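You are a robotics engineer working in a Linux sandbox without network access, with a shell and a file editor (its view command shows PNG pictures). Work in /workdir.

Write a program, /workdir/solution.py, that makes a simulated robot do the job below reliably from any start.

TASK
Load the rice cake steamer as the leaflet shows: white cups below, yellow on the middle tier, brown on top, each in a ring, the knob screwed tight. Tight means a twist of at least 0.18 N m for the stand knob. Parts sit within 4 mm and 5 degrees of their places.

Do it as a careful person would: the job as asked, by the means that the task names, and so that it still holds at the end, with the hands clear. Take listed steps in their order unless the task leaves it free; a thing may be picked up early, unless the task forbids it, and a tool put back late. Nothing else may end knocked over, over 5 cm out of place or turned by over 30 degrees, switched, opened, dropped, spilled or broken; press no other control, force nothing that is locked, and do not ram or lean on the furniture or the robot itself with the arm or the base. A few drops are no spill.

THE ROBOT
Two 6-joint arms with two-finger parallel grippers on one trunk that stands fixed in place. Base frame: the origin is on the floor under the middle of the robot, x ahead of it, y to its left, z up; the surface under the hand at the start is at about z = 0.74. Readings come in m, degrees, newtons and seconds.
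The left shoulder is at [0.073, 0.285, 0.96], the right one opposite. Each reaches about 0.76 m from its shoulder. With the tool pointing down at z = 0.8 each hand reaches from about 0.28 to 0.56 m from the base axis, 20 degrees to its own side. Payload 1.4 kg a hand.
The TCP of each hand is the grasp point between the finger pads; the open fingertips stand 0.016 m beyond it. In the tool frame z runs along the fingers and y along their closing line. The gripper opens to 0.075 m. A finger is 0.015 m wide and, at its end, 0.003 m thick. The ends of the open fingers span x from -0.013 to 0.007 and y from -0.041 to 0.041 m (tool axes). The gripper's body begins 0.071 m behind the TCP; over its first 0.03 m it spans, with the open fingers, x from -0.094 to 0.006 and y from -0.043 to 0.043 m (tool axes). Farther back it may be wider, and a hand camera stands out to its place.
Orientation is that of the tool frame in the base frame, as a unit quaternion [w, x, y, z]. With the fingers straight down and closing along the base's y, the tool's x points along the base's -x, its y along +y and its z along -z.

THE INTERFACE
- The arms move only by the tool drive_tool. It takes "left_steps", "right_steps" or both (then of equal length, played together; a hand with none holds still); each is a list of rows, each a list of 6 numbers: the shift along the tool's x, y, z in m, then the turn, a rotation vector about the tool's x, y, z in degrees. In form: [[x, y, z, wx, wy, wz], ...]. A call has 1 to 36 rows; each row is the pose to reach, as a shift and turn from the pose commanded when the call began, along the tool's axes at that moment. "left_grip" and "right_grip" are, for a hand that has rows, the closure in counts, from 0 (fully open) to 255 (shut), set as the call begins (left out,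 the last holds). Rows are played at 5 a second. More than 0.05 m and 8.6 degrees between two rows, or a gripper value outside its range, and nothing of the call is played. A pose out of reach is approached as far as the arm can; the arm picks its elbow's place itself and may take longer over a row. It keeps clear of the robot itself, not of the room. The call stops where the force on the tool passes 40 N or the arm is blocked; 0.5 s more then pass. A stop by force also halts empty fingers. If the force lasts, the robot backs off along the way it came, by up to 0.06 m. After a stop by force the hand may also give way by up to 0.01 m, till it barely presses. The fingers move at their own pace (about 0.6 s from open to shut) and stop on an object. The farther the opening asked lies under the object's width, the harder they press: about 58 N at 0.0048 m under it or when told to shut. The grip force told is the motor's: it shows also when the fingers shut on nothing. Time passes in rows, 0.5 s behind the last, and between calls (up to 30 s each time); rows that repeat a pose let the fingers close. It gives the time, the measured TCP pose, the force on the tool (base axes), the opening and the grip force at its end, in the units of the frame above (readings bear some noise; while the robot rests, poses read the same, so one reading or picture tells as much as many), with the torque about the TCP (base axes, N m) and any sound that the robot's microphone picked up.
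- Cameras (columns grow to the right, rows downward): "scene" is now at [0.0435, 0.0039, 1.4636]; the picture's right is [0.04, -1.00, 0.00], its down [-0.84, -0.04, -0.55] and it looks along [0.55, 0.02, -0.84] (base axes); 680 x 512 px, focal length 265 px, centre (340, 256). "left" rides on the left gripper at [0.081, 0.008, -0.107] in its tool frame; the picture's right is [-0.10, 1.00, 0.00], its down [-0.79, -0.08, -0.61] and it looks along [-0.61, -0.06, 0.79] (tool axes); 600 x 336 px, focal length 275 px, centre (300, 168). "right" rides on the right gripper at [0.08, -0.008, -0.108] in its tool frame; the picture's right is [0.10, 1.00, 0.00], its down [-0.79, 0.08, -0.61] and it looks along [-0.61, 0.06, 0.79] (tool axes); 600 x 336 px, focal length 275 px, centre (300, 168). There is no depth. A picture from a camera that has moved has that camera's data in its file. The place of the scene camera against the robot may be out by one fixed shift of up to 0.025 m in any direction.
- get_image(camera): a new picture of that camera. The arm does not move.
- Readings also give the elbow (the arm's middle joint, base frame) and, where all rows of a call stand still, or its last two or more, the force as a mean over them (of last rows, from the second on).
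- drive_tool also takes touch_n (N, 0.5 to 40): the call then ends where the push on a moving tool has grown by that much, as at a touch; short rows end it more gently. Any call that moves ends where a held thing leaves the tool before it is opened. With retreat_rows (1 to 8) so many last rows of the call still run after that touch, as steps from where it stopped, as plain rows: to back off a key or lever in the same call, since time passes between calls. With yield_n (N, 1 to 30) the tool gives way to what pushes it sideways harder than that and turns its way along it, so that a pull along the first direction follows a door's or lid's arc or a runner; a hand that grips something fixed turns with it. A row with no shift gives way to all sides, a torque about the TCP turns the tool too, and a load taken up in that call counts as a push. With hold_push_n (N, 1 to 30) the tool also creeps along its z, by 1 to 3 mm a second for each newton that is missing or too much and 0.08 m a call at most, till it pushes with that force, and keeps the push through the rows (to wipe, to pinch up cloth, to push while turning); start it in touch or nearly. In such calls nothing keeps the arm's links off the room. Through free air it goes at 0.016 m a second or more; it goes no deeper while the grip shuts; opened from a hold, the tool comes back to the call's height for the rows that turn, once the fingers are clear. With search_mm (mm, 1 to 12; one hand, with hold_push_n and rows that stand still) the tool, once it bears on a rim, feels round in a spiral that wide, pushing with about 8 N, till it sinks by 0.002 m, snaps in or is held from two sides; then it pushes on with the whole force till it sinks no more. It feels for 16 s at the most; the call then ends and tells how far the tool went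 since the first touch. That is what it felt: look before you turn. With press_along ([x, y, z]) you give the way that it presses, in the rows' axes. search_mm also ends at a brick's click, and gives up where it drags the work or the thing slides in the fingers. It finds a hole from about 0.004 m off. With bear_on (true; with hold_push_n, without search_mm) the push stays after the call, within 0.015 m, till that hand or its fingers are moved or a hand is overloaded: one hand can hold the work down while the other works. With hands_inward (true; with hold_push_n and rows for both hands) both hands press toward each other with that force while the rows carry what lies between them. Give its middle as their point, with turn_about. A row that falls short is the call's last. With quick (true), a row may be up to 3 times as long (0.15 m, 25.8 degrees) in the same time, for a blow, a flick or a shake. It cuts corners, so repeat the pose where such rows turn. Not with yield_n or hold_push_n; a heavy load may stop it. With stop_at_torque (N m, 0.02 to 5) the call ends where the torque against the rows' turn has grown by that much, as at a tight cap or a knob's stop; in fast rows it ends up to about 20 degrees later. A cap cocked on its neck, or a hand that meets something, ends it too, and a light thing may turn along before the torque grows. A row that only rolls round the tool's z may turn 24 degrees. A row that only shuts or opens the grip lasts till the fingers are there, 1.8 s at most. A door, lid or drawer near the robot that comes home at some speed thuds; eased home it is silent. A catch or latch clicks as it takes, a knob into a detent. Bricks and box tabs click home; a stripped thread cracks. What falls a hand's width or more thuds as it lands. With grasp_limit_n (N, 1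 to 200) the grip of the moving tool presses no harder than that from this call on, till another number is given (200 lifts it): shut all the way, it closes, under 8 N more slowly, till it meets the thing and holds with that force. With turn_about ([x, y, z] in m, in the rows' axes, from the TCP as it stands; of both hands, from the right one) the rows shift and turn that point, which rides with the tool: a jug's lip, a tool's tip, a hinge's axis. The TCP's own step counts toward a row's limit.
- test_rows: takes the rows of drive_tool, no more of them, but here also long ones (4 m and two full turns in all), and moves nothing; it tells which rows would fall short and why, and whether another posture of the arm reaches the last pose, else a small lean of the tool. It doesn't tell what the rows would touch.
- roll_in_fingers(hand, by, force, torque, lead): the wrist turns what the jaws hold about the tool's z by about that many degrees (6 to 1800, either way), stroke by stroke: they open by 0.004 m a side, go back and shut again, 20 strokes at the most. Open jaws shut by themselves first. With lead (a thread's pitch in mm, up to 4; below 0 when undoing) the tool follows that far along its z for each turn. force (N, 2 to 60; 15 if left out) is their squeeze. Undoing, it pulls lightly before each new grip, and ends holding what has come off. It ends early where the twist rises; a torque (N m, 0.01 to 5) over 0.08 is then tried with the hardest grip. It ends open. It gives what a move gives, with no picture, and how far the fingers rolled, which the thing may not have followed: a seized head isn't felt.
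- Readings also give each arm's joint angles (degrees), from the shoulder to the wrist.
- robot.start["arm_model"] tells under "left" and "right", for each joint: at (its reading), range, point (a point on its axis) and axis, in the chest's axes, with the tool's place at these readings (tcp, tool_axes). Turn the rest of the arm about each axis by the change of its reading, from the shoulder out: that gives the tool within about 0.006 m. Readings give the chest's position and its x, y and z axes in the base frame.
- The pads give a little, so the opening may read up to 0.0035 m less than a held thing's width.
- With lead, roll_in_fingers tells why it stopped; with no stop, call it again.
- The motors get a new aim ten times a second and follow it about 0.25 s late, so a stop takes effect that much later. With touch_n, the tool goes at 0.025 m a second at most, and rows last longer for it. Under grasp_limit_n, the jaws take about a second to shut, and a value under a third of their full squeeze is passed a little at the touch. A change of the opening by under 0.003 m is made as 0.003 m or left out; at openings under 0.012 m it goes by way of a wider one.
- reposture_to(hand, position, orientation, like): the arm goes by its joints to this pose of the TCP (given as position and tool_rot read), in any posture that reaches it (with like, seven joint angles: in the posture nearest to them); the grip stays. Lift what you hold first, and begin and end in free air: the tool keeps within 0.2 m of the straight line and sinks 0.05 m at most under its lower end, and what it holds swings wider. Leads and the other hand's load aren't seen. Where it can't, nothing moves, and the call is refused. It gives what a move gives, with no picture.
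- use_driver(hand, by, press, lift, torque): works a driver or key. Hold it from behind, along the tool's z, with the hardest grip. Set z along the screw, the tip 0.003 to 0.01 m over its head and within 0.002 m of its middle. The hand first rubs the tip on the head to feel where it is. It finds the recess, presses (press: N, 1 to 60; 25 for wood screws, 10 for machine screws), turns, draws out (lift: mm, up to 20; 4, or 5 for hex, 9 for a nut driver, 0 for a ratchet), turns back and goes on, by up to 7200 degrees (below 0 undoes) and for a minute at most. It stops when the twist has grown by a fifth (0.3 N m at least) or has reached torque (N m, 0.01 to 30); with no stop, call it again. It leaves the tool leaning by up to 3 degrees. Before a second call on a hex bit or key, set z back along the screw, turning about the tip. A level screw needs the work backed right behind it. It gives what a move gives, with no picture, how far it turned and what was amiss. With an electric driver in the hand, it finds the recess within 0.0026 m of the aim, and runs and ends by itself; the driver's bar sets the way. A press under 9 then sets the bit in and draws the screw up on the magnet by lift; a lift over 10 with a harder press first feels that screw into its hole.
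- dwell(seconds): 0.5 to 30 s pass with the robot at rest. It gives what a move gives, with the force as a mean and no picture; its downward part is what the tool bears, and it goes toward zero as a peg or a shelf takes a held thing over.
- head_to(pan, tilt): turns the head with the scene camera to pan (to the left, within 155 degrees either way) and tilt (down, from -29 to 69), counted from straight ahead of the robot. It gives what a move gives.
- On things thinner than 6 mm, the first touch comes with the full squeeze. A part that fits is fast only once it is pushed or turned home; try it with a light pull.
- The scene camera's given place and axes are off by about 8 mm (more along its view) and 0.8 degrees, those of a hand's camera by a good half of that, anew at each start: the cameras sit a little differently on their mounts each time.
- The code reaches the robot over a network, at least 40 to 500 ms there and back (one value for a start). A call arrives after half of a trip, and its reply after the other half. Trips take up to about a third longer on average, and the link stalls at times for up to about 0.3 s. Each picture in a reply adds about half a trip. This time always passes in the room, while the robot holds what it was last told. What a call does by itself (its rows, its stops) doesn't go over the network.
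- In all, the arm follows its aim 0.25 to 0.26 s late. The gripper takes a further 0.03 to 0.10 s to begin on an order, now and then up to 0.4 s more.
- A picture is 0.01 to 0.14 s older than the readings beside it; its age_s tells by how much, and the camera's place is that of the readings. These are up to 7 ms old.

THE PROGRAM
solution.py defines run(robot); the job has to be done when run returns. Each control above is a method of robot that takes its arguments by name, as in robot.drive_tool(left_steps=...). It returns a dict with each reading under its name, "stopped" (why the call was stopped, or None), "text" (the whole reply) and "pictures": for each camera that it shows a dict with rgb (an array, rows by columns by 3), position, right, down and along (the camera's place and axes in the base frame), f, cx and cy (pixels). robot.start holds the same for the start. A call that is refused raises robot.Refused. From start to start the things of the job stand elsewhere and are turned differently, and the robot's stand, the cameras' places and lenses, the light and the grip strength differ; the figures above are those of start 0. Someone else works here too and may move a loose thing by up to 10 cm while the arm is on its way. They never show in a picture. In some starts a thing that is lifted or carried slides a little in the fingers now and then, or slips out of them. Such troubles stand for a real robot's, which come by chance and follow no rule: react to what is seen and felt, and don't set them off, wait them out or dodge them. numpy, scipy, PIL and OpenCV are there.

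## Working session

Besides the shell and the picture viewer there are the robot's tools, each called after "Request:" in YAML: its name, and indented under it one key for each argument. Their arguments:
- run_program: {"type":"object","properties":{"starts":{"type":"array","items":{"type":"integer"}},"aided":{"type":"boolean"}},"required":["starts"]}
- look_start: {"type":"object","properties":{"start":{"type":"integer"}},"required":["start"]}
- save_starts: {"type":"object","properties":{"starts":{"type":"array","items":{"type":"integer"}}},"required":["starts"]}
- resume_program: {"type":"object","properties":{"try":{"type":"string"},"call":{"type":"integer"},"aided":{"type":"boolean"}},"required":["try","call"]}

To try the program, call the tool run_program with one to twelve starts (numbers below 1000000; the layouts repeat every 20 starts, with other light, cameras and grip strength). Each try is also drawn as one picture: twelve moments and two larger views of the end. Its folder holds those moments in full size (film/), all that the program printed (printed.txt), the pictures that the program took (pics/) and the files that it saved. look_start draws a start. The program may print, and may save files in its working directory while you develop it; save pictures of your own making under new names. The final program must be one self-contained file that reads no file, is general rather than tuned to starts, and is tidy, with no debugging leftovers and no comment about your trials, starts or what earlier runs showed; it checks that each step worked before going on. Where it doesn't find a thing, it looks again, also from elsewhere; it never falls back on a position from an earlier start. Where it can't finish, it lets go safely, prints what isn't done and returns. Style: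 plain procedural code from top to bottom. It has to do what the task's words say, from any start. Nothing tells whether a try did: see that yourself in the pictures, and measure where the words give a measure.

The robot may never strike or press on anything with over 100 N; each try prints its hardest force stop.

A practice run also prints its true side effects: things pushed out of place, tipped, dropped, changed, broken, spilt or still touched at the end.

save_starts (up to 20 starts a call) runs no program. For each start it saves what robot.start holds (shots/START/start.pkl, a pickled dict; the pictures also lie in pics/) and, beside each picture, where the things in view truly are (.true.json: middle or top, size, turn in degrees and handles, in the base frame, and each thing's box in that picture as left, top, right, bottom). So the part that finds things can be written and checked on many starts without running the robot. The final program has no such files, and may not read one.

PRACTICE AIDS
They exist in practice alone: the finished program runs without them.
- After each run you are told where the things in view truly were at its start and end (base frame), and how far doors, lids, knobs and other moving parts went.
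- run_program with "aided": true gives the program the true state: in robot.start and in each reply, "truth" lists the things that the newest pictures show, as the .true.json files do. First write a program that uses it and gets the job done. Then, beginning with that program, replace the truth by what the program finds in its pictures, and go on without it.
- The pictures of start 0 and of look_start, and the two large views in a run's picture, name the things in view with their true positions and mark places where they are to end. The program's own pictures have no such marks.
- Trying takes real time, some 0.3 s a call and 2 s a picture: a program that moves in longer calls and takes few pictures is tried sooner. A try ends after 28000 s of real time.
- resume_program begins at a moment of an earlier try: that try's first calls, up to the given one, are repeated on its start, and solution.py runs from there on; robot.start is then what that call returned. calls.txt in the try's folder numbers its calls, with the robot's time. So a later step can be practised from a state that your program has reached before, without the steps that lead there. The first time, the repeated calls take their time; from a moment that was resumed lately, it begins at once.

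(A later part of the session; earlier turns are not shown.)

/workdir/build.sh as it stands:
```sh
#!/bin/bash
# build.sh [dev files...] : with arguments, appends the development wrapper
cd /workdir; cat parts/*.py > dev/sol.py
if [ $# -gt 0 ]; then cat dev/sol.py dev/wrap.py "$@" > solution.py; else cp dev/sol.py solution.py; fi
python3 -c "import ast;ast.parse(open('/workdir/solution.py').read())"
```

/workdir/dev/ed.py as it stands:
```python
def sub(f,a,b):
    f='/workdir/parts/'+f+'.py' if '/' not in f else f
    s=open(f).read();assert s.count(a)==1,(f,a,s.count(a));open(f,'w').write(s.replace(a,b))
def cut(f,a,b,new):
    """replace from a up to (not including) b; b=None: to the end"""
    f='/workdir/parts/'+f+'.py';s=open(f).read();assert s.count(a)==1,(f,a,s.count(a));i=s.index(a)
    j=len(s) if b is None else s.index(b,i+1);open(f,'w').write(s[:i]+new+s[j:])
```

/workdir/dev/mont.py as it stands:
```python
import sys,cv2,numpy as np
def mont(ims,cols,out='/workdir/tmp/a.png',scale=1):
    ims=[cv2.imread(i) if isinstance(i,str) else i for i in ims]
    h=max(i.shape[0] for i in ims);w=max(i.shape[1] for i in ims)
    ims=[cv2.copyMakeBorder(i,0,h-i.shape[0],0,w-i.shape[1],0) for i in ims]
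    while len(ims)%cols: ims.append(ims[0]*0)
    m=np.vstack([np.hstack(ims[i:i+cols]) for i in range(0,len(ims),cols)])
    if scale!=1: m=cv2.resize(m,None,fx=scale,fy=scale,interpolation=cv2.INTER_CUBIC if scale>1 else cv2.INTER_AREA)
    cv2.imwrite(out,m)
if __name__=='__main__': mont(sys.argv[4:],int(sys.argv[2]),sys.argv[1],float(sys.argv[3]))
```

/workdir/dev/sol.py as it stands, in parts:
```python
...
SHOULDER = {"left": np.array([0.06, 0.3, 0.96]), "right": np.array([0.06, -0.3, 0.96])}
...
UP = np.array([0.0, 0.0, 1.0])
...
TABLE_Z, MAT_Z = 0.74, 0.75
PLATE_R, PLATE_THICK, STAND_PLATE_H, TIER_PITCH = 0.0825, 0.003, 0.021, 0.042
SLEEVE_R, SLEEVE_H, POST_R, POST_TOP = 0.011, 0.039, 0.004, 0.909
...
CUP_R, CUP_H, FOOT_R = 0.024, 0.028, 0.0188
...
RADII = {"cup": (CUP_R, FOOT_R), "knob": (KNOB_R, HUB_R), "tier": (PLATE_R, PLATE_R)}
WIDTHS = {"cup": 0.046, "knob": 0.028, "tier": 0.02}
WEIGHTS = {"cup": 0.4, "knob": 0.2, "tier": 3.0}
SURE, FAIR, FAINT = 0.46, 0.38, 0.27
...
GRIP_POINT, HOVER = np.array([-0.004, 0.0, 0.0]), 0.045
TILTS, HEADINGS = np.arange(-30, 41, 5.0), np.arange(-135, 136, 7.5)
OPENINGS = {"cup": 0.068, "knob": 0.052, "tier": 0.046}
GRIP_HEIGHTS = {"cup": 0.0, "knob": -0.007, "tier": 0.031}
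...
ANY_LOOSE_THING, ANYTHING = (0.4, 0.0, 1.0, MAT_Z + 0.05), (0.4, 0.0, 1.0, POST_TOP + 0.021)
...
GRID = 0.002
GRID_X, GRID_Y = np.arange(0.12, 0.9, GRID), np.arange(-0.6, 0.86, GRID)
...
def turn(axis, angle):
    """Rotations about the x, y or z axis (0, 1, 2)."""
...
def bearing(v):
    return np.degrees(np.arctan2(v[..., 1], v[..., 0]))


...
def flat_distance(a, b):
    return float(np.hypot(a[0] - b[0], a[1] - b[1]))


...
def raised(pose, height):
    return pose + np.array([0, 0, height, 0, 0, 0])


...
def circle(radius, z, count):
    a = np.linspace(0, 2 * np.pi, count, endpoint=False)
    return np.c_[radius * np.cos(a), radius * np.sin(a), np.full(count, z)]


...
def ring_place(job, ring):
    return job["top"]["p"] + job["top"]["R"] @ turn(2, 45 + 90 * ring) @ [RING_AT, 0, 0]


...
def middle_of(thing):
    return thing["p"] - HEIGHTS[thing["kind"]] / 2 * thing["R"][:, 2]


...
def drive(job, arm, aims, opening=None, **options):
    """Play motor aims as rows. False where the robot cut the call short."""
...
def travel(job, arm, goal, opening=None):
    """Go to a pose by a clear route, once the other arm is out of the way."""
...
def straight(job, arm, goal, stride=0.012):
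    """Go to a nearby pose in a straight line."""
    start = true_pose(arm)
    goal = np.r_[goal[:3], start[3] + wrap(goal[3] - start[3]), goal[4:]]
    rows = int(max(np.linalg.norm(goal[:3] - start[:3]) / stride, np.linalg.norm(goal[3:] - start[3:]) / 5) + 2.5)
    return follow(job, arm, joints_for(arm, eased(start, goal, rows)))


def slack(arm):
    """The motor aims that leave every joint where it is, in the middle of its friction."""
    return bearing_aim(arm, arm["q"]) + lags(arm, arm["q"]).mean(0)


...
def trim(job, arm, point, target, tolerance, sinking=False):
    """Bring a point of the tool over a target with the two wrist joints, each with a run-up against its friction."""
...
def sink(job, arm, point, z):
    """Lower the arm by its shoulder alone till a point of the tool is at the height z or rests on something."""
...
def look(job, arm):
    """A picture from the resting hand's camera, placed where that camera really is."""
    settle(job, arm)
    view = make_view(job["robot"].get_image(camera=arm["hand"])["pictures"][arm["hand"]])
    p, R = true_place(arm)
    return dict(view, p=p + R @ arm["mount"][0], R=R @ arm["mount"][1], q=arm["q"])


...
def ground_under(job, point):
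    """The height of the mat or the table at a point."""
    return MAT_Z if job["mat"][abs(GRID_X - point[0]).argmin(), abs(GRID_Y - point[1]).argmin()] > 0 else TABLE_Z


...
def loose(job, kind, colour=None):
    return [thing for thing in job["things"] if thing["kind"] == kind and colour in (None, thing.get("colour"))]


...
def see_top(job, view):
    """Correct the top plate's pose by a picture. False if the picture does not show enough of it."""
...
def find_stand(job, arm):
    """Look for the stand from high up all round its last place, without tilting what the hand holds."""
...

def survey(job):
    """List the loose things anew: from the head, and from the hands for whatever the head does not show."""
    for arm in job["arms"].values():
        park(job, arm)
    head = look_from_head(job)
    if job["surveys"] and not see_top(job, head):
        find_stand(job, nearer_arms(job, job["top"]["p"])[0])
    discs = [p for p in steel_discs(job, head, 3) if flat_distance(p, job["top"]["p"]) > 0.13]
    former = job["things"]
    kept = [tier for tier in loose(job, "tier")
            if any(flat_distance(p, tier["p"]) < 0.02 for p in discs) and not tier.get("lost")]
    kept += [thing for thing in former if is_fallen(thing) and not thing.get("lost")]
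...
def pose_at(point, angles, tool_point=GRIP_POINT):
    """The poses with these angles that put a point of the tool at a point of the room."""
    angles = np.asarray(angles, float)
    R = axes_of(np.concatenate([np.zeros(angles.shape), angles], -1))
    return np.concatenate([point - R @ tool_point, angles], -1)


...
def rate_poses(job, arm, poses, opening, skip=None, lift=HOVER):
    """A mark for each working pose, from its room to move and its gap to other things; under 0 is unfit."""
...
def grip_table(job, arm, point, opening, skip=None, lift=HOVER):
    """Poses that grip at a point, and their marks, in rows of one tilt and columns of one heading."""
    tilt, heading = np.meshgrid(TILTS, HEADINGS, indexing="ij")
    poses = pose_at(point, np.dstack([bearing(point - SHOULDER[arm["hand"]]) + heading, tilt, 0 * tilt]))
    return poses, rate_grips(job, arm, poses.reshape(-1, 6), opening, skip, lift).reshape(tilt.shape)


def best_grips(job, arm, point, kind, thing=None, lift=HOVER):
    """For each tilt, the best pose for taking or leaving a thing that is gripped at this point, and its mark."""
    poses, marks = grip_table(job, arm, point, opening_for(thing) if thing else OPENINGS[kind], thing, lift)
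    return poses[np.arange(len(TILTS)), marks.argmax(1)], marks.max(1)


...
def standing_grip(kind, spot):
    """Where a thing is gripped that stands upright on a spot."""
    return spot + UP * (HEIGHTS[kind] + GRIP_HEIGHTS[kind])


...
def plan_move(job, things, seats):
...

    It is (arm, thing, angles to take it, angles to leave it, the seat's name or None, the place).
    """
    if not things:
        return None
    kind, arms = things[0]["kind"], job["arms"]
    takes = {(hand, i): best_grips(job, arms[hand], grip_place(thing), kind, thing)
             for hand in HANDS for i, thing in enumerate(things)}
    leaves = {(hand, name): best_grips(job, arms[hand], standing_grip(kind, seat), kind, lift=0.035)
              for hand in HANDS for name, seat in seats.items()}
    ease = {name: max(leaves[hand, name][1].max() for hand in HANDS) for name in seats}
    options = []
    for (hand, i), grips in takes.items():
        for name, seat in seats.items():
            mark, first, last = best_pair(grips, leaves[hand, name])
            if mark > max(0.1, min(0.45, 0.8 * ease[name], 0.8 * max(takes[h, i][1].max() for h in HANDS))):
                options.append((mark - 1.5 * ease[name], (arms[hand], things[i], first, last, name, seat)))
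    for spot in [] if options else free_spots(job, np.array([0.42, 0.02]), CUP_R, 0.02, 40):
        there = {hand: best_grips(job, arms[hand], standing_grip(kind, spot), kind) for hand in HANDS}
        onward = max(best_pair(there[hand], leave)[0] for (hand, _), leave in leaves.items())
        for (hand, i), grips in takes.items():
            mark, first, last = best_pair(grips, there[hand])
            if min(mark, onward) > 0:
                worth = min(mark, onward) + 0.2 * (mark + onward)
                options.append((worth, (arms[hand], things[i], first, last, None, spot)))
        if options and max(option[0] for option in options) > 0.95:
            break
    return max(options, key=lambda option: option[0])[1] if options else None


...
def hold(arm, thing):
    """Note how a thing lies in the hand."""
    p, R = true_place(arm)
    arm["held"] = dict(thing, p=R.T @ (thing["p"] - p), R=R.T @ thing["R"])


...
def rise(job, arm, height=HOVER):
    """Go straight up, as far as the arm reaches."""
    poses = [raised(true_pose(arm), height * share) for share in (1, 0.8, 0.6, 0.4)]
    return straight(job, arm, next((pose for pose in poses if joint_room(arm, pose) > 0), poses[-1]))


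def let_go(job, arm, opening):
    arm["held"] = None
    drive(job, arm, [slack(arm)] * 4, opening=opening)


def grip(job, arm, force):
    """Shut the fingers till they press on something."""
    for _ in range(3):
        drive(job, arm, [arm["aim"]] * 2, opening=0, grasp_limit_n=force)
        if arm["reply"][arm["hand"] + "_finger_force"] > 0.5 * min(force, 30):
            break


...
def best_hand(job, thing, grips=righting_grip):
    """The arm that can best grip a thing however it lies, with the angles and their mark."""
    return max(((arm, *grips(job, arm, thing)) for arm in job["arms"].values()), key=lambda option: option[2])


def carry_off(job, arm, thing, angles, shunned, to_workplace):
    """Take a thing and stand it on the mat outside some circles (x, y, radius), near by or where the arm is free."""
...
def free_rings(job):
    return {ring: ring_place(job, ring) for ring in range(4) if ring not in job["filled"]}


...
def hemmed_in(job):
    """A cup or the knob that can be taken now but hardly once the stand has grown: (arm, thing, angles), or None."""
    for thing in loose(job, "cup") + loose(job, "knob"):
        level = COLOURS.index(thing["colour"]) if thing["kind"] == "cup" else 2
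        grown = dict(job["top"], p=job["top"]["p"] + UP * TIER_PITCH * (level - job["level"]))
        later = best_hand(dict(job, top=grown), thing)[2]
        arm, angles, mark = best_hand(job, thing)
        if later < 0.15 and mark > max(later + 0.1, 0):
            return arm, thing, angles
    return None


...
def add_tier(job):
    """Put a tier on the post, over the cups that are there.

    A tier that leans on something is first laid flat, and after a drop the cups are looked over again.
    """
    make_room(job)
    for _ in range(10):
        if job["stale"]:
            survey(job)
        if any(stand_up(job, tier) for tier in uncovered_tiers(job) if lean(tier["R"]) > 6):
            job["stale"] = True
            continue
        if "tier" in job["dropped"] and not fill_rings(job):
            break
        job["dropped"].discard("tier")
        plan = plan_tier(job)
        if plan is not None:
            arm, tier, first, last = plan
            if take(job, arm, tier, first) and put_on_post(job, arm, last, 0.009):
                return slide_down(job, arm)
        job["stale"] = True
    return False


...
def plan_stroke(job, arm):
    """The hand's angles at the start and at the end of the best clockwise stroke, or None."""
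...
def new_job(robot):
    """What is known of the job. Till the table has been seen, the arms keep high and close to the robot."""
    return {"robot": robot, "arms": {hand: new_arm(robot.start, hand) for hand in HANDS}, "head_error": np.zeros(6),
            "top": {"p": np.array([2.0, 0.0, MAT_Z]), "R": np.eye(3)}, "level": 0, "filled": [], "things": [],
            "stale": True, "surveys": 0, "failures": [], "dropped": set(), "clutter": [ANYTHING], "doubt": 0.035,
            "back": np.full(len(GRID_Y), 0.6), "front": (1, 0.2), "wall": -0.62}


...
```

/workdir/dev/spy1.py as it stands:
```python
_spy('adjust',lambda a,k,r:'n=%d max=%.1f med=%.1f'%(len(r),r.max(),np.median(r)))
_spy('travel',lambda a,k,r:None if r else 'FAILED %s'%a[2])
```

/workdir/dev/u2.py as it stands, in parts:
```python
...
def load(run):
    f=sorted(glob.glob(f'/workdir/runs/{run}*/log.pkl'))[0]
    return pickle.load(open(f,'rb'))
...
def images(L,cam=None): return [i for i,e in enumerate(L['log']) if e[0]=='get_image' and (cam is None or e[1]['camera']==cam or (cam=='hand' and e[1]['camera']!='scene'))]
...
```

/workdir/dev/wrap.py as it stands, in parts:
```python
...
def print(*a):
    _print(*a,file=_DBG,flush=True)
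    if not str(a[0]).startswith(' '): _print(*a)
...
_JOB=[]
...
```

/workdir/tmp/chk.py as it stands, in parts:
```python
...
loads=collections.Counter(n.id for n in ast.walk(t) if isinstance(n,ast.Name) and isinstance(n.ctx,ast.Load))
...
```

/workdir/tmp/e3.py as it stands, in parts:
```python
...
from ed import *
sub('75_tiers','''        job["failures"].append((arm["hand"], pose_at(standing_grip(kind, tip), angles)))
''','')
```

View /workdir/runs/047_start176/film.png

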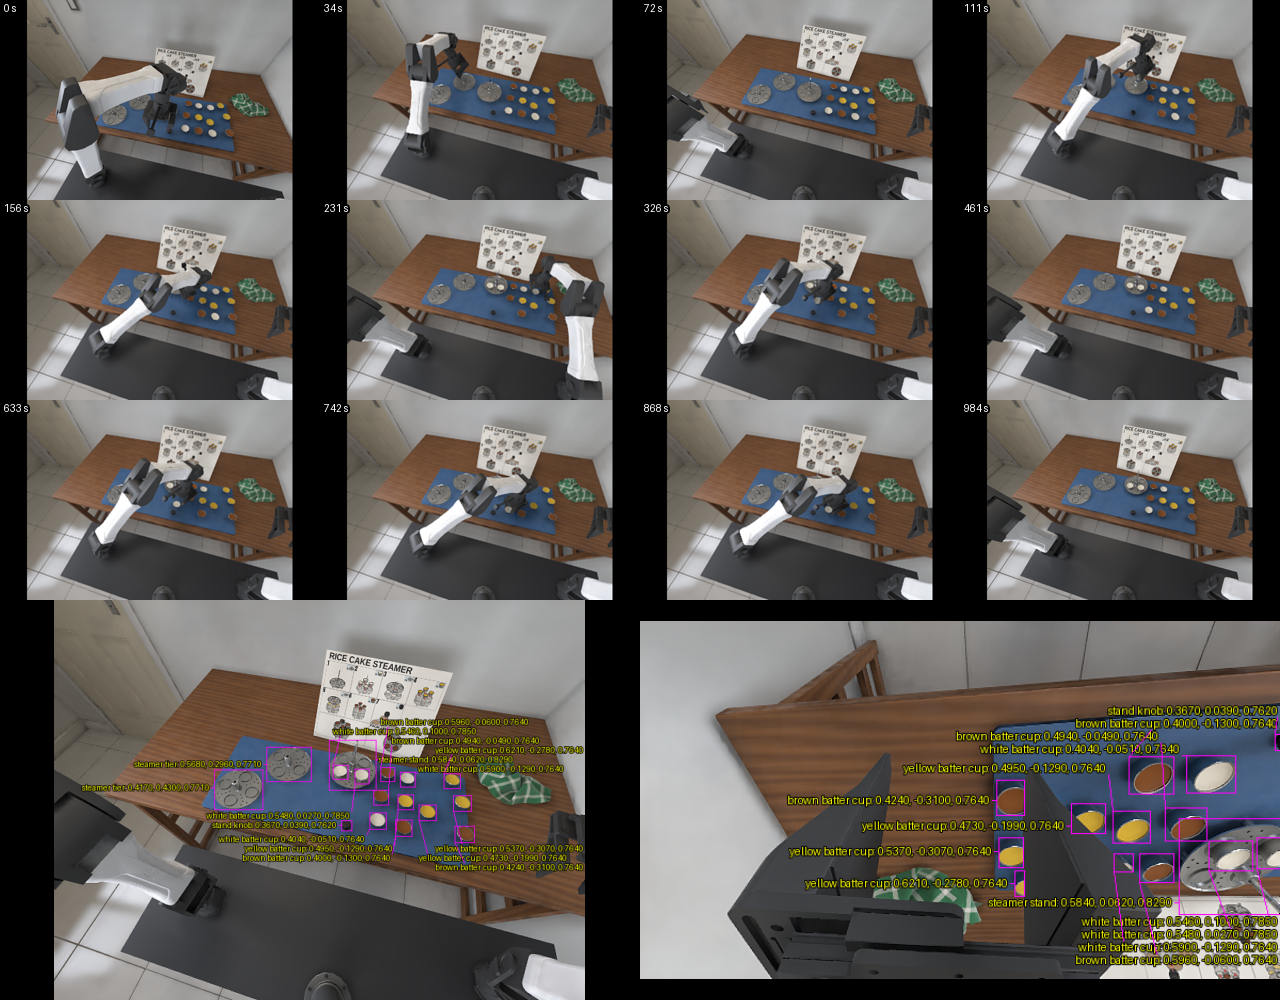

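```bash
cd /workdir; ./build.sh; cd dev; cat > t90.py <<'E'
from u2 import *
import sol,time,re
def ease(job,place,levels=(0,1,2)):
    out=[]
    for level in levels:
        j=dict(job,top=dict(job['top'],p=np.r_[place[:2],0.771+level*TIER_PITCH]),filled=[],things=[],failures=[],clutter=[])
        out.append(min(max(best_grips(j,arm,ring_place(j,r)+UP*CUP_H,'cup',lift=0.035)[1].max() for arm in j['arms'].values()) for r in range(4)))
    st=[plan_stroke(j,arm) for arm in j['arms'].values()]
    return np.round(out,2),[s and int(s[0][0]-s[1][0]) for s in st]
if __name__=='__main__':
  for run in sys.argv[1:]:
    for d in sorted(glob.glob(f'/workdir/runs/{run}*')):
        L=load(d.split('/')[-1]);job=pickle.loads(L['end']);job['mat']=L['mat']
        tops=[]
        for i in images(L):
            st=pickle.loads(L['log'][i][3])
            if st['top']['p'][0]<1.5 and (not tops or flat_distance(tops[-1][1],st['top']['p'])>0.02): tops.append((i,st['top']['p'].round(3),st['level'],len(st['filled'])))
        p=job['top']['p'];t=time.time()
        print(d[-12:],p[:2].round(3),round(bearing(job['top']['R'][:,0])),'dist %.3f'%min(flat_distance(p,s) for s in SHOULDER.values()),'back %.3f'%job['back'][int((p[1]-GRID_Y[0])/GRID)],*ease(job,p),'%.1fs'%(time.time()-t),tops[1:])
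E
python3 t90.py 047 043 038
```

```text
047_start160 [ 0.515 -0.004] 1 dist 0.543 back 0.716 [0.52 0.33 0.77] [105, 105] 0.3s [(40, array([ 0.516, -0.004,  0.771]), 0, 0)]
047_start161 [0.533 0.195] -1 dist 0.485 back 0.696 [0.51 0.64 0.84] [135, None] 0.2s [(64, array([0.54 , 0.192, 0.771]), 0, 1)]
047_start163 [0.516 0.053] 0 dist 0.518 back 0.710 [0.39 0.58 0.8 ] [135, 75] 0.2s []
047_start171 [0.418 0.105] 3 dist 0.408 back 0.558 [0.71 0.9  0.94] [135, 105] 0.4s [(40, array([0.396, 0.081, 0.771]), 0, 0), (44, array([0.422, 0.112, 0.771]), 0, 0)]
047_start172 [0.465 0.254] -89 dist 0.408 back 0.672 [0.9  0.9  0.96] [135, None] 0.3s [(39, array([0.467, 0.253, 0.771]), 0, 0)]
047_start173 [0.412 0.103] -1 dist 0.403 back 0.600 [0.74 0.9  0.97] [135, 120] 0.4s []
047_start174 [0.469 0.142] 6 dist 0.438 back 0.672 [0.84 0.9  0.93] [135, 45] 0.3s [(39, array([0.469, 0.142, 0.771]), 0, 0)]
047_start175 [0.507 0.06 ] 1 dist 0.508 back 0.710 [0.35 0.54 0.8 ] [135, 60] 0.2s [(42, array([0.507, 0.06 , 0.771]), 0, 0)]
047_start176 [0.587 0.061] 0 dist 0.578 back 0.710 [-0.01 -0.06  0.14] [75, None] 0.1s [(41, array([0.515, 0.096, 0.771]), 0, 0), (73, array([0.584, 0.064, 0.771]), 0, 0)]
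047_start177 [0.516 0.103] -1 dist 0.496 back 0.702 [0.45 0.82 0.85] [135, None] 0.2s []
047_start178 [0.464 0.054] 0 dist 0.473 back 0.658 [0.74 0.9  0.9 ] [135, 105] 0.3s []
047_start179 [0.529 0.14 ] -1 dist 0.496 back 0.678 [0.45 0.87 0.85] [135, None] 0.2s []
043_start140 [ 0.514 -0.004] 1 dist 0.542 back 0.718 [0.51 0.39 0.77] [105, 105] 0.2s [(41, array([ 0.515, -0.005,  0.771]), 0, 0)]
043_start141 [0.535 0.194] -1 dist 0.487 back 0.698 [0.52 0.55 0.84] [135, None] 0.2s []
043_start142 [0.364 0.054] 0 dist 0.391 back 0.548 [0.95 0.95 0.97] [135, 135] 0.5s []
043_start143 [0.511 0.055] -1 dist 0.513 back 0.708 [0.36 0.54 0.8 ] [135, 90] 0.3s [(39, array([0.516, 0.054, 0.771]), 0, 0)]
043_start144 [0.368 0.059] -90 dist 0.392 back 0.580 [0.95 0.92 0.97] [135, 135] 0.6s [(41, array([0.37 , 0.057, 0.771]), 0, 0)]
043_start145 [0.451 0.151] -7 dist 0.419 back 0.642 [0.89 0.89 0.96] [135, 45] 0.4s []
043_start146 [0.557 0.195] 1 dist 0.508 back 0.726 [0.35 0.36 0.78] [127, None] 0.2s [(171, array([0.558, 0.196, 0.769]), 0, 4)]
043_start147 [0.419 0.159] -3 dist 0.385 back 0.632 [0.88 0.89 0.95] [135, 75] 0.4s []
043_start148 [0.413 0.053] 0 dist 0.431 back 0.606 [0.93 0.92 0.93] [135, 135] 0.5s [(42, array([0.414, 0.054, 0.771]), 0, 0)]
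043_start149 [0.365 0.053] 3 dist 0.392 back 0.562 [0.96 0.96 0.96] [135, 135] 0.6s [(39, array([0.364, 0.053, 0.771]), 0, 0)]
043_start150 [0.468 0.063] -2 dist 0.472 back 0.678 [0.78 0.9  0.9 ] [135, 105] 0.4s [(41, array([0.469, 0.063, 0.771]), 0, 0)]
043_start151 [0.375 0.06 ] 2 dist 0.396 back 0.552 [0.95 0.92 0.97] [135, 135] 0.5s [(41, array([0.378, 0.059, 0.771]), 0, 0)]
038_start106 [0.561 0.197] 0 dist 0.512 back 0.734 [0.39 0.4  0.78] [120, None] 0.2s []
038_start115 [0.509 0.062] 5 dist 0.508 back 0.744 [0.15 0.39 0.8 ] [135, 52] 0.3s [(40, array([0.508, 0.06 , 0.771]), 0, 0)]
038_start117 [0.514 0.103] 86 dist 0.495 back 0.712 [0.5  0.87 0.85] [135, None] 0.3s [(41, array([0.515, 0.103, 0.771]), 0, 0)]
/038_start60 [ 0.514 -0.009] -89 dist 0.539 back 0.732 [0.52 0.32 0.76] [105, 105] 0.3s []
/038_start70 [0.468 0.062] -15 dist 0.472 back 0.676 [0.78 0.88 0.9 ] [135, 105] 0.4s []
/038_start74 [0.467 0.145] 7 dist 0.435 back 0.676 [0.84 0.9  0.93] [135, 45] 0.4s []
/038_start78 [0.463 0.056] 1 dist 0.471 back 0.662 [0.74 0.9  0.9 ] [135, 105] 0.6s [(42, array([0.466, 0.048, 0.771]), 0, 0), (46, array([0.463, 0.081, 0.771]), 0, 0), (78, array([0.463, 0.056, 0.771]), 0, 0)]
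/038_start81 [0.536 0.194] -4 dist 0.487 back 0.668 [0.34 0.59 0.84] [135, None] 0.2s [(40, array([0.535, 0.193, 0.771]), 0, 0)]
/038_start82 [0.364 0.053] 3 dist 0.391 back 0.534 [0.96 0.96 0.96] [135, 135] 0.7s [(39, array([0.365, 0.053, 0.771]), 0, 0)]
/038_start83 [0.515 0.054] -91 dist 0.517 back 0.734 [0.34 0.51 0.8 ] [135, 75] 0.3s [(39, array([0.516, 0.053, 0.771]), 0, 0)]
/038_start87 [0.419 0.158] -2 dist 0.386 back 0.654 [0.88 0.89 0.95] [135, 75] 0.5s [(40, array([0.418, 0.158, 0.771]), 0, 0)]
/038_start90 [0.467 0.064] -1 dist 0.470 back 0.710 [0.74 0.9  0.9 ] [135, 105] 0.4s [(40, array([0.468, 0.063, 0.771]), 0, 0)]
```

```bash
cd /workdir/dev; cat > t91.py <<'E'
from u2 import *
for d in sorted(glob.glob('/workdir/runs/0[234]*')):
    try: L=pickle.load(open(d+'/log.pkl','rb'))
    except Exception: continue
    if len(L['log'])<150: continue
    last=None;st=None
    for i,(n,k,r,s) in enumerate(L['log']):
        if s is not None: st=s
        T=[t for t in r.get('truth',[]) if t['name']=='steamer stand']
        if T:
            p=np.array(T[0]['centre'])
            if last is not None and np.linalg.norm(p-last)>0.02:
                j=pickle.loads(st) if st else {}
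                print(d[-12:],'call',i,'t %.0f'%r.get('time_s',-1),last[:2],'->',p[:2],'%.3f'%np.linalg.norm(p-last),'level',j.get('level'),len(j.get('filled',[])),flush=True)
            last=p
E
timeout 560 python3 t91.py; du -sh /workdir/runs; df -h /workdir | tail -1
```

```text
/020_start22 call 40 t 87 [0.365 0.053] -> [0.352 0.004] 0.051 level 0 0
035_start115 call 315 t 597 [0.507 0.06 ] -> [0.488 0.095] 0.040 level 1 1
/041_start47 call 230 t 461 [0.418 0.158] -> [0.488 0.141] 0.072 level 0 0
047_start171 call 26 t 58 [0.378 0.058] -> [0.417 0.104] 0.060 level 0 0
047_start176 call 44 t 83 [0.514 0.096] -> [0.555 0.069] 0.049 level 0 0
047_start176 call 45 t 86 [0.555 0.069] -> [0.577 0.055] 0.026 level 0 0
14G	/workdir/runs
/dev/vda        252G   16G   66G  20% /
```

```bash
cd /workdir; cat parts/50_calib.py | sed -n '60,181p'; python3 - <<'E'
import json,glob
f=sorted(glob.glob('/workdir/shots/*/pics/*scene*.true.json'))[0];d=json.load(open(f))
d=d if isinstance(d,list) else d.get('things',d)
print([t for t in d if 'stand' in t['name'] or 'leaf' in t['name']])
E
```

```text
    return float(np.percentile(bend[:, 4:-4], 30, axis=0).max())


# ---------------------------------------------------------------- calibration

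def viewpoint(job, arm, target, distance=0.2, heading=None, tilt=None):
    """A free pose from which the hand's camera sees the target in front of its fingers."""
    hand = arm["hand"]
    toward = bearing(target - SHOULDER[hand])
    grid = np.stack(np.meshgrid(toward + np.arange(-105, 106, 15.0), np.arange(-20, 46, 10.0), [0.0],
                                distance * np.array([1, 1.2, 1.45, 1.75, 2.1])), -1).reshape(-1, 4)
    R = axes_of(np.c_[np.zeros((len(grid), 3)), grid[:, :3]])
    sight = np.array([-0.4, 0, 0.917])
    poses = np.c_[target - (R @ sight) * grid[:, 3:] - R @ arm["mount"][0], grid[:, :3]]
    cost = grid[:, 3] / distance * 60 + abs(grid[:, 1] - (5 if tilt is None else tilt))
    wanted, weight = (true_pose(arm)[3], 0.1) if heading is None else (toward + heading, 0.6)
    cost += weight * abs(wrap(grid[:, 0] - wanted))
    cost += 1.5 * np.maximum(60 - joints_for(arm, poses)[:, 2], 0)
    fit = (joint_room(arm, poses) > 5) & (np.hypot(*(poses[:, :2] - SHOULDER[hand][:2]).T) > 0.2)
    poses, cost = poses[fit], cost[fit]
    if len(poses):
        fit = clearance(job, arm, poses, body_points(arm), obstacles(job)) > job["doubt"]
        poses, cost = poses[fit], cost[fit]
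    return poses[cost.argmin()] if len(poses) else None


def sighting(view, found, **labels):
    """A plate's pose in the camera's axes, weighted by how well it is known."""
    to_camera = np.kron(np.eye(2), view["R"].T)
    cov = to_camera @ found["cov"] @ to_camera.T
    if "hand" in labels:
        cov += np.diag([0.0005] * 3 + [0.002] * 3) ** 2
    return dict(labels, p=view["R"].T @ (found["p"] - view["p"]), R=view["R"].T @ found["R"],
                weight=np.linalg.cholesky(np.linalg.inv(cov)).T)


def adjust(job, head, sightings, mounts, plates):
    """Fit the joints' offsets, the cameras' mounts and the plates' poses to all sightings."""
    def mount_of(hand, x):
        place, axes = job["arms"][hand]["told_mount"]
        return place + x[:3], from_rotvec(x[3:]) @ axes

    def misfit(x):
        arms, head_error, poses = dict(zip(HANDS, x[:38].reshape(2, 19))), x[38:44], x[44:].reshape(-1, 6)
        rows = []
        for seen in sightings:
            if "hand" in seen:
                p, R = real_forward(seen["hand"], arms[seen["hand"]], seen["q"])
                place, axes = mount_of(seen["hand"], arms[seen["hand"]][13:])
                p, R = p + R @ place, R @ axes
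            else:
                p, R = head["p"] + head_error[:3], from_rotvec(head_error[3:]) @ head["R"]
            pose = poses[seen["plate"]]
            plate = from_rotvec([*pose[3:5], 0]) @ turn(2, pose[5])
            plate = plate @ turn(2, 90 * np.round(bearing((plate.T @ R @ seen["R"])[:, 0]) / 90))
            twist = cv2.Rodrigues(R.T @ plate @ seen["R"].T)[0][:, 0]
            rows.append(seen["weight"] @ np.r_[R.T @ (pose[:3] - p) - seen["p"], twist])
        for hand, errors in arms.items():
            ahead = np.array([0.0, 30, 90, 60, 0, 0])
            (place, axes), (seen_place, seen_axes) = mount_of(hand, errors[13:]), mount_of(hand, mounts[hand])
            rows += [(errors[:10] - USUAL_ERRORS) / ERROR_SPREADS, errors[16:] / 0.4,
                     (real_forward(hand, errors, ahead)[0] - forward(hand, ahead)[0]) / 0.003,
                     ((FINGERTIPS - place) @ axes - (FINGERTIPS - seen_place) @ seen_axes).ravel() / 0.0004]
        rows += [head_error / [0.015, 0.015, 0.015, 0.7, 0.7, 0.7],
                 (poses[0, 2:5] - [MAT_Z + STAND_PLATE_H, 0, 0]) / [0.0005, 0.05, 0.05]]
        return np.concatenate(rows)

    start = np.concatenate([np.r_[job["arms"][h]["errors"], mounts[h]] for h in HANDS] + [job["head_error"]]
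                           + [np.r_[plate["p"], 0, 0, bearing(plate["R"][:, 0])] for plate in plates])
    scale = np.concatenate([[1] * 10 + [0.003] * 6 + [1] * 3] * 2 + [[0.003] * 3 + [1] * 3] * (1 + len(plates)))
    x = least_squares(misfit, start, x_scale=scale, max_nfev=8).x
    fit = least_squares(misfit, x, x_scale=scale, loss="soft_l1", f_scale=2, max_nfev=8)
    for hand, errors in zip(HANDS, fit.x[:38].reshape(2, 19)):
        job["arms"][hand].update(errors=errors[:13], mount=mount_of(hand, errors[13:]))
    job["head_error"] = fit.x[38:44]
    for plate, pose in zip(plates, fit.x[44:].reshape(-1, 6)):
        plate.update(p=pose[:3], R=from_rotvec([*pose[3:5], 0]) @ turn(2, pose[5]))
    return np.linalg.norm(fit.fun[:6 * len(sightings)].reshape(-1, 6), axis=1)


def calibrate(job):
    """Find the plates, and use them to learn where the hands and cameras really are."""
    job["head_error"] = np.zeros(6)
    for arm in job["arms"].values():
        park(job, arm)
        arm.update(errors=np.zeros(13), mount=arm["told_mount"])
    head = look_from_head(job)
    middles = steel_discs(job, head, 3) if map_room(job, head) else []
    if len(middles) < 3:
        return False
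    middles.sort(key=lambda middle: -post_contrast(head, middle))
    plates, sightings = [], []
    for index, middle in enumerate(middles):
        p = onto_plane(head, project(head, middle), MAT_Z + (PLATE_THICK if index else STAND_PLATE_H))
        plates.append({"kind": "tier", "p": p, "R": np.eye(3)})
        seen = find_plate(head, p, reach=0.02)
        if seen:
            sightings.append(sighting(head, seen, plate=index))
            plates[-1]["R"] = seen["R"]
    job.update(top=plates[0], things=plates[1:], doubt=0.035,
               clutter=[(*plates[0]["p"][:2], 0.03, MAT_Z + 0.17), ANY_LOOSE_THING])
    mounts = {}
    for hand, arm in job["arms"].items():
        views = [make_view(job["robot"].start["pictures"][hand])]
        tour = [(0, -50, 0), (0, 0, 25), (0, 50, 0), (0, 0, -10)] + [(1, -60, 10), (2, 60, -10)] * (hand == "left")
        for index, heading, tilt in tour:
            pose = viewpoint(job, arm, plates[index]["p"], 0.24, heading, tilt)
            if pose is not None and travel(job, arm, pose):
                views.append(look(job, arm))
                for number, plate in enumerate(plates):
                    seen = find_plate(views[-1], plate["p"], reach=0.08, least=9)
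                    if seen:
                        sightings.append(sighting(views[-1], seen, plate=number, hand=hand, q=views[-1]["q"]))
        park(job, arm)
        mounts[hand], contrast = find_mount(arm, views)
        if contrast < 0.1 or sum(seen.get("hand") == hand for seen in sightings) < 2:
            return False
    misses = adjust(job, head, sightings, mounts, plates)
    job.update(doubt=0.022, clutter=[])
    return misses.max() < 12 and map_room(job, look_from_head(job))


[{'name': 'steamer stand', 'centre': [0.515, -0.005, 0.829], 'size': [0.165, 0.165, 0.159], 'yaw': -89.0, 'tilt': 0, 'foot_top_z': [0.75, 0.909], 'box': [340, 238, 381, 267]}, {'name': 'stand knob', 'centre': [0.351, -0.075, 0.762], 'size': [0.03, 0.03, 0.025], 'yaw': 66.0, 'tilt': 0, 'foot_top_z': [0.75, 0.775], 'box': [373, 286, 384, 297]}]
```

```bash
cd /workdir; cat build.sh; cat dev/cap.py; cat > parts/72_stand.py <<'E'
# ---------------------------------------------------------------- keeping the stand within reach

def stand_at(job, place, level):
    """The job as it would be with the stand at a place and built up to a level."""
    top = dict(job["top"], p=np.r_[place[:2], job["top"]["p"][2] + TIER_PITCH * (level - job["level"])])
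    return dict(job, top=top, filled=job["filled"] if level == job["level"] else [])


def stand_ease(job, place):
    """The mark of the hardest ring that is still to be filled, with the stand at a place; 0 if the knob cannot turn."""
    arms, bare = job["arms"].values(), dict(job, things=[], failures=[])
    marks = [any(plan_stroke(stand_at(bare, place, 2), arm) for arm in arms)]
    for level in range(job["level"], 3):
        there = stand_at(bare, place, level)
        for seat in free_rings(there).values():
            grips = [best_grips(dict(there, filled=[]), arm, seat + UP * CUP_H, "cup", lift=0.035) for arm in arms]
            marks.append(max(tilts.max() for _, tilts in grips))
    return min(marks)


def in_the_way(job, place):
    """The loose things that the stand would come too close to at a place."""
    return [thing for thing in job["things"]
            if flat_distance(middle_of(thing), place) < PLATE_R + RADII[thing["kind"]][0] + 0.008]


def nearer_place(job):
    """The best place for the stand a little way toward the robot, or None."""
    options = []
    for distance in (0.03, 0.045, 0.07, 0.1):
        for place in job["top"]["p"] + circle(distance, 0, 16)[5:12]:
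            things = in_the_way(job, place)
            if ground_under(job, place) == MAT_Z and all(thing["kind"] != "tier" for thing in things):
                options.append((min(stand_ease(job, place), 0.5) - 0.08 * len(things) - 3 * distance, place))
    return max(options, key=lambda option: option[0], default=(0, None))[1]


def shift_stand(job, place):
    """Lift the stand a little by its post, and set it down at a place near by."""
    z, options = max(POST_TOP - 0.012, job["top"]["p"][2] + SLEEVE_H + 0.018), []
    for arm in job["arms"].values():
        poses, marks = grip_table(job, arm, np.r_[job["top"]["p"][:2], z], OPENINGS["stand"], lift=0.03)
        ends = pose_at(np.r_[place[:2], z], poses.reshape(-1, 6)[:, 3:])
        marks = np.minimum(marks.ravel(), rate_poses(stand_at(job, place, job["level"]), arm, ends, OPENINGS["stand"]))
        options.append((marks.max(), arm, poses.reshape(-1, 6)[marks.argmax()]))
    mark, arm, pose = max(options, key=lambda option: option[0])
    if mark < 0 or not travel(job, arm, raised(pose, 0.03), OPENINGS["stand"]) or not see_top(job, look(job, arm)):
        return
    point = np.r_[job["top"]["p"][:2], z]
    if straight(job, arm, pose_at(point, pose[3:]), stride=0.006) and trim(job, arm, GRIP_POINT, point, 0.002):
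        drive(job, arm, [slack(arm)])
        grip(job, arm, 200)
    if abs(arm["opening"] - WIDTHS["stand"]) < 0.004:
        load = job["level"] * (WEIGHTS["tier"] + 4 * WEIGHTS["cup"]) + len(job["filled"]) * WEIGHTS["cup"]
        hold(arm, {"kind": "stand", "p": point, "R": np.eye(3), "press": -load})
        for end in (point, place):
            straight(job, arm, pose_at(np.r_[end[:2], z + 0.01], pose[3:]), stride=0.004)
        job["top"]["p"][:2] = sink(job, arm, GRIP_POINT, z)[:2]
    let_go(job, arm, OPENINGS["stand"])
    rise(job, arm)
    if not see_top(job, look(job, arm)):
        find_stand(job, arm)


def keep_stand_in_reach(job):
    """Draw the stand nearer if it has been moved to where the arms can hardly work on it."""
    while job["shifts"] < 6 and stand_ease(job, job["top"]["p"]) < 0.2:
        job["shifts"] += 1
        place = nearer_place(job)
        if place is None:
            return
        things = in_the_way(job, place)
        if things:
            arm, angles, mark = best_hand(job, things[0])
            if mark > 0:
                carry_off(job, arm, things[0], angles, [(*place[:2], 0.12)], True)
        else:
            shift_stand(job, place)
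        if job["stale"]:
            survey(job)


E
cat > tmp/e4.py <<'E'
import sys; sys.path.insert(0,'/workdir/dev')
from ed import *
sub('00_head','"knob": 0.028, "tier": 0.02}','"knob": 0.028, "tier": 0.02, "stand": 0.007}')
sub('00_head','"knob": 0.2, "tier": 3.0}','"knob": 0.2, "tier": 3.0, "stand": 4.0}')
sub('00_head','"knob": 0.052, "tier": 0.046}','"knob": 0.052, "tier": 0.046, "stand": 0.04}')
sub('70_cups','''            survey(job)
        things = loose(job, kind, colour)
''','''            survey(job)
        keep_stand_in_reach(job)
        things = loose(job, kind, colour)
''')
sub('75_tiers','''        job["dropped"].discard("tier")
''','''        job["dropped"].discard("tier")
        keep_stand_in_reach(job)
''')
sub('75_tiers','''        grown = dict(job["top"], p=job["top"]["p"] + UP * TIER_PITCH * (level - job["level"]))
        later = best_hand(dict(job, top=grown), thing)[2]
''','''        later = best_hand(dict(stand_at(job, job["top"]["p"], level), filled=job["filled"]), thing)[2]
''')
sub('90_run','''"surveys": 0, "failures": [], "dropped": set(), "clutter": [ANYTHING], "doubt": 0.035,
            "back"''','''"surveys": 0, "shifts": 0, "failures": [], "dropped": set(), "clutter": [ANYTHING],
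            "doubt": 0.035, "back"''')
sub('60_plan','''    leaves = {(hand, name): best_grips(job, arms[hand], standing_grip(kind, seat), kind, lift=0.035)
              for hand in HANDS for name, seat in seats.items()}
    ease = {name: max(leaves[hand, name][1].max() for hand in HANDS) for name in seats}
    options = []
    for (hand, i), grips in takes.items():
        for name, seat in seats.items():
''','''    able = [hand for hand in HANDS if kind != "knob" or plan_stroke(job, arms[hand])] or HANDS
    leaves = {(hand, name): best_grips(job, arms[hand], standing_grip(kind, seat), kind, lift=0.035)
              for hand in able for name, seat in seats.items()}
    ease = {name: max(leaves[hand, name][1].max() for hand in able) for name in seats}
    options = []
    for (hand, i), grips in takes.items():
        for name, seat in seats.items() if hand in able else []:
''')
sub('60_plan','if min(mark, onward) > 0:','if mark > 0 and onward > 0.1:')
E
python3 tmp/e4.py; ./build.sh; python3 tmp/chk.py; grep -n "def ground_under" -A6 parts/*.py
```

```text
#!/bin/bash
# build.sh [dev files...] : with arguments, appends the development wrapper
cd /workdir; cat parts/*.py > dev/sol.py
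if [ $# -gt 0 ]; then cat dev/sol.py dev/wrap.py "$@" > solution.py; else cp dev/sol.py solution.py; fi
python3 -c "import ast;ast.parse(open('/workdir/solution.py').read())"
_CAP=3200
_tr0=take_readings
def take_readings(job,reply):
    _tr0(job,reply)
    if reply['time_s']>_CAP: raise SystemError('time cap')
def _stepsave(name):
    f=globals()[name]
    def g(job):
        print(' STEP %s t=%.0f call %d'%(name,job['arms']['left']['reply']['time_s'],len(_LOG)))
        _pk.dump({**{k:v for k,v in job.items() if k!='robot'},'arms':{h:dict(a,reply={k:v for k,v in a['reply'].items() if k!='pictures'}) for h,a in job['arms'].items()}},open('state_%d.pkl'%len(_LOG),'wb'))
        return f(job)
    globals()[name]=g
for _n in ('fill_rings','add_tier','fit_knob'): _stepsave(_n)
unused run
reset_aim unused local None
lines 2366 max 120
parts/50_calib.py:32:def ground_under(job, point):
parts/50_calib.py-33-    """The height of the mat or the table at a point."""
parts/50_calib.py-34-    return MAT_Z if job["mat"][abs(GRID_X - point[0]).argmin(), abs(GRID_Y - point[1]).argmin()] > 0 else TABLE_Z
parts/50_calib.py-35-
parts/50_calib.py-36-
parts/50_calib.py-37-def steel_discs(job, view, count):
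parts/50_calib.py-38-    """The rough middles of the plates: grey discs on a coloured ground."""
```

```bash
cd /workdir; cat > tmp/e5.py <<'E'
import sys; sys.path.insert(0,'/workdir/dev')
from ed import *
cut('50_calib','def ground_under','def steel_discs','''def mat_around(job, point):
    """How far the mat reaches all round a point; under 0 where the point is off it."""
    return job["mat"][abs(GRID_X - point[0]).argmin(), abs(GRID_Y - point[1]).argmin()]


def ground_under(job, point):
    return MAT_Z if mat_around(job, point) > 0 else TABLE_Z


''')
sub('72_stand','ground_under(job, place) == MAT_Z and','mat_around(job, place) > 0.06 and')
E
python3 tmp/e5.py; cat > dev/e20.py <<'E'
def _st(arm): return [(t['centre'],t['tilt'],t['yaw']) for t in arm['reply'].get('truth',[]) if t['name']=='steamer stand']
_ss=shift_stand
def shift_stand(job,place):
    p=job['top']['p'].copy();n=len(_LOG);_ss(job,place)
    print('shift',n,len(_LOG),'level',job['level'],len(job['filled']),p[:2].round(3),'aim',place[:2].round(3),'got',job['top']['p'][:2].round(3),'ease %.2f'%stand_ease(job,job['top']['p']))
def _push(job):
    if job['stale']: survey(job)
    for d in (0.065,0.05,0.035):
        for v in circle(d,0,16)[[0,15,1,14,2,13,3]]:
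            place=job['top']['p']+v
            if not in_the_way(job,place) and mat_around(job,place)>0.06 and place[0]<0.59:
                return shift_stand(job,place)
    print('no push',job['top']['p'][:2].round(3))
def _pre(name):
    f=globals()[name]
    def g(job):
        if abs(_JOB[0]['start_y']-0.096)>0.004 and job['top']['p'][0]<0.56 and (job['top']['p'][0]>0.45 or job['level']==0 and not job['filled']):
            job['shifts']=0;_push(job)
        return f(job)
    globals()[name]=g
for _n in ('fill_rings','add_tier','fit_knob'): _pre(_n)
_fs=find_steamer
def find_steamer(job):
    r=_fs(job);job['start_y']=job['top']['p'][1];return r
E
./build.sh dev/spy1.py dev/spy2.py dev/cap.py dev/e20.py; python3 tmp/chk.py; cd dev; cat > t92.py <<'E'
from u2 import *
import time
L=load('047_start176');job=pickle.loads(L['end']);job['mat']=L['mat'];job['shifts']=0
print(job['top']['p'],job['filled'],mat_around(job,job['top']['p']))
t=time.time();print(stand_ease(job,job['top']['p']),time.time()-t)
t=time.time();p=nearer_place(job);print(p,stand_ease(job,p),len(in_the_way(job,p)),time.time()-t)
for z in (0.897,0.912):
  for x in (0.584,0.61,0.63):
    for arm in job['arms'].values():
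        j=stand_at(job,[x,0.06],0)
        poses,marks=grip_table(j,arm,np.r_[x,0.06,z],0.04,lift=0.03);print(z,x,arm['hand'],marks.max().round(2),poses.reshape(-1,6)[marks.argmax()].round(2))
E
python3 t92.py
```

```text
unused run
reset_aim unused local None
lines 2370 max 120
[0.5865 0.0612 0.7703] [2, 1] 0.07347096609681314
-0.05976727430462899 0.09060549736022949
[0.5158 0.1319 0.7703] 0.8457819792705379 0 3.679421901702881
0.897 0.584 left 0.8 [  0.58   0.06   0.89 -24.61  35.     0.  ]
0.897 0.584 right -9.0 [   0.58    0.06    0.9  -100.51  -30.     -0.  ]
0.897 0.61 left 0.47 [  0.61   0.06   0.89 -23.57  40.     0.  ]
0.897 0.61 right -9.0 [   0.61    0.06    0.9  -101.79  -30.     -0.  ]
0.897 0.63 left 0.47 [  0.63   0.06   0.89 -22.83  40.     0.  ]
0.897 0.63 right -9.0 [   0.63    0.06    0.9  -102.72  -30.     -0.  ]
0.912 0.584 left 0.8 [  0.58   0.06   0.91 -24.61  35.     0.  ]
0.912 0.584 right -9.0 [   0.58    0.06    0.91 -100.51  -30.     -0.  ]
0.912 0.61 left 0.47 [  0.61   0.06   0.91 -23.57  40.     0.  ]
0.912 0.61 right -9.0 [   0.61    0.06    0.91 -101.79  -30.     -0.  ]
0.912 0.63 left 0.12 [  0.63   0.06   0.91 -22.83  40.     0.  ]
0.912 0.63 right -9.0 [   0.63    0.06    0.91 -102.72  -30.     -0.  ]
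```

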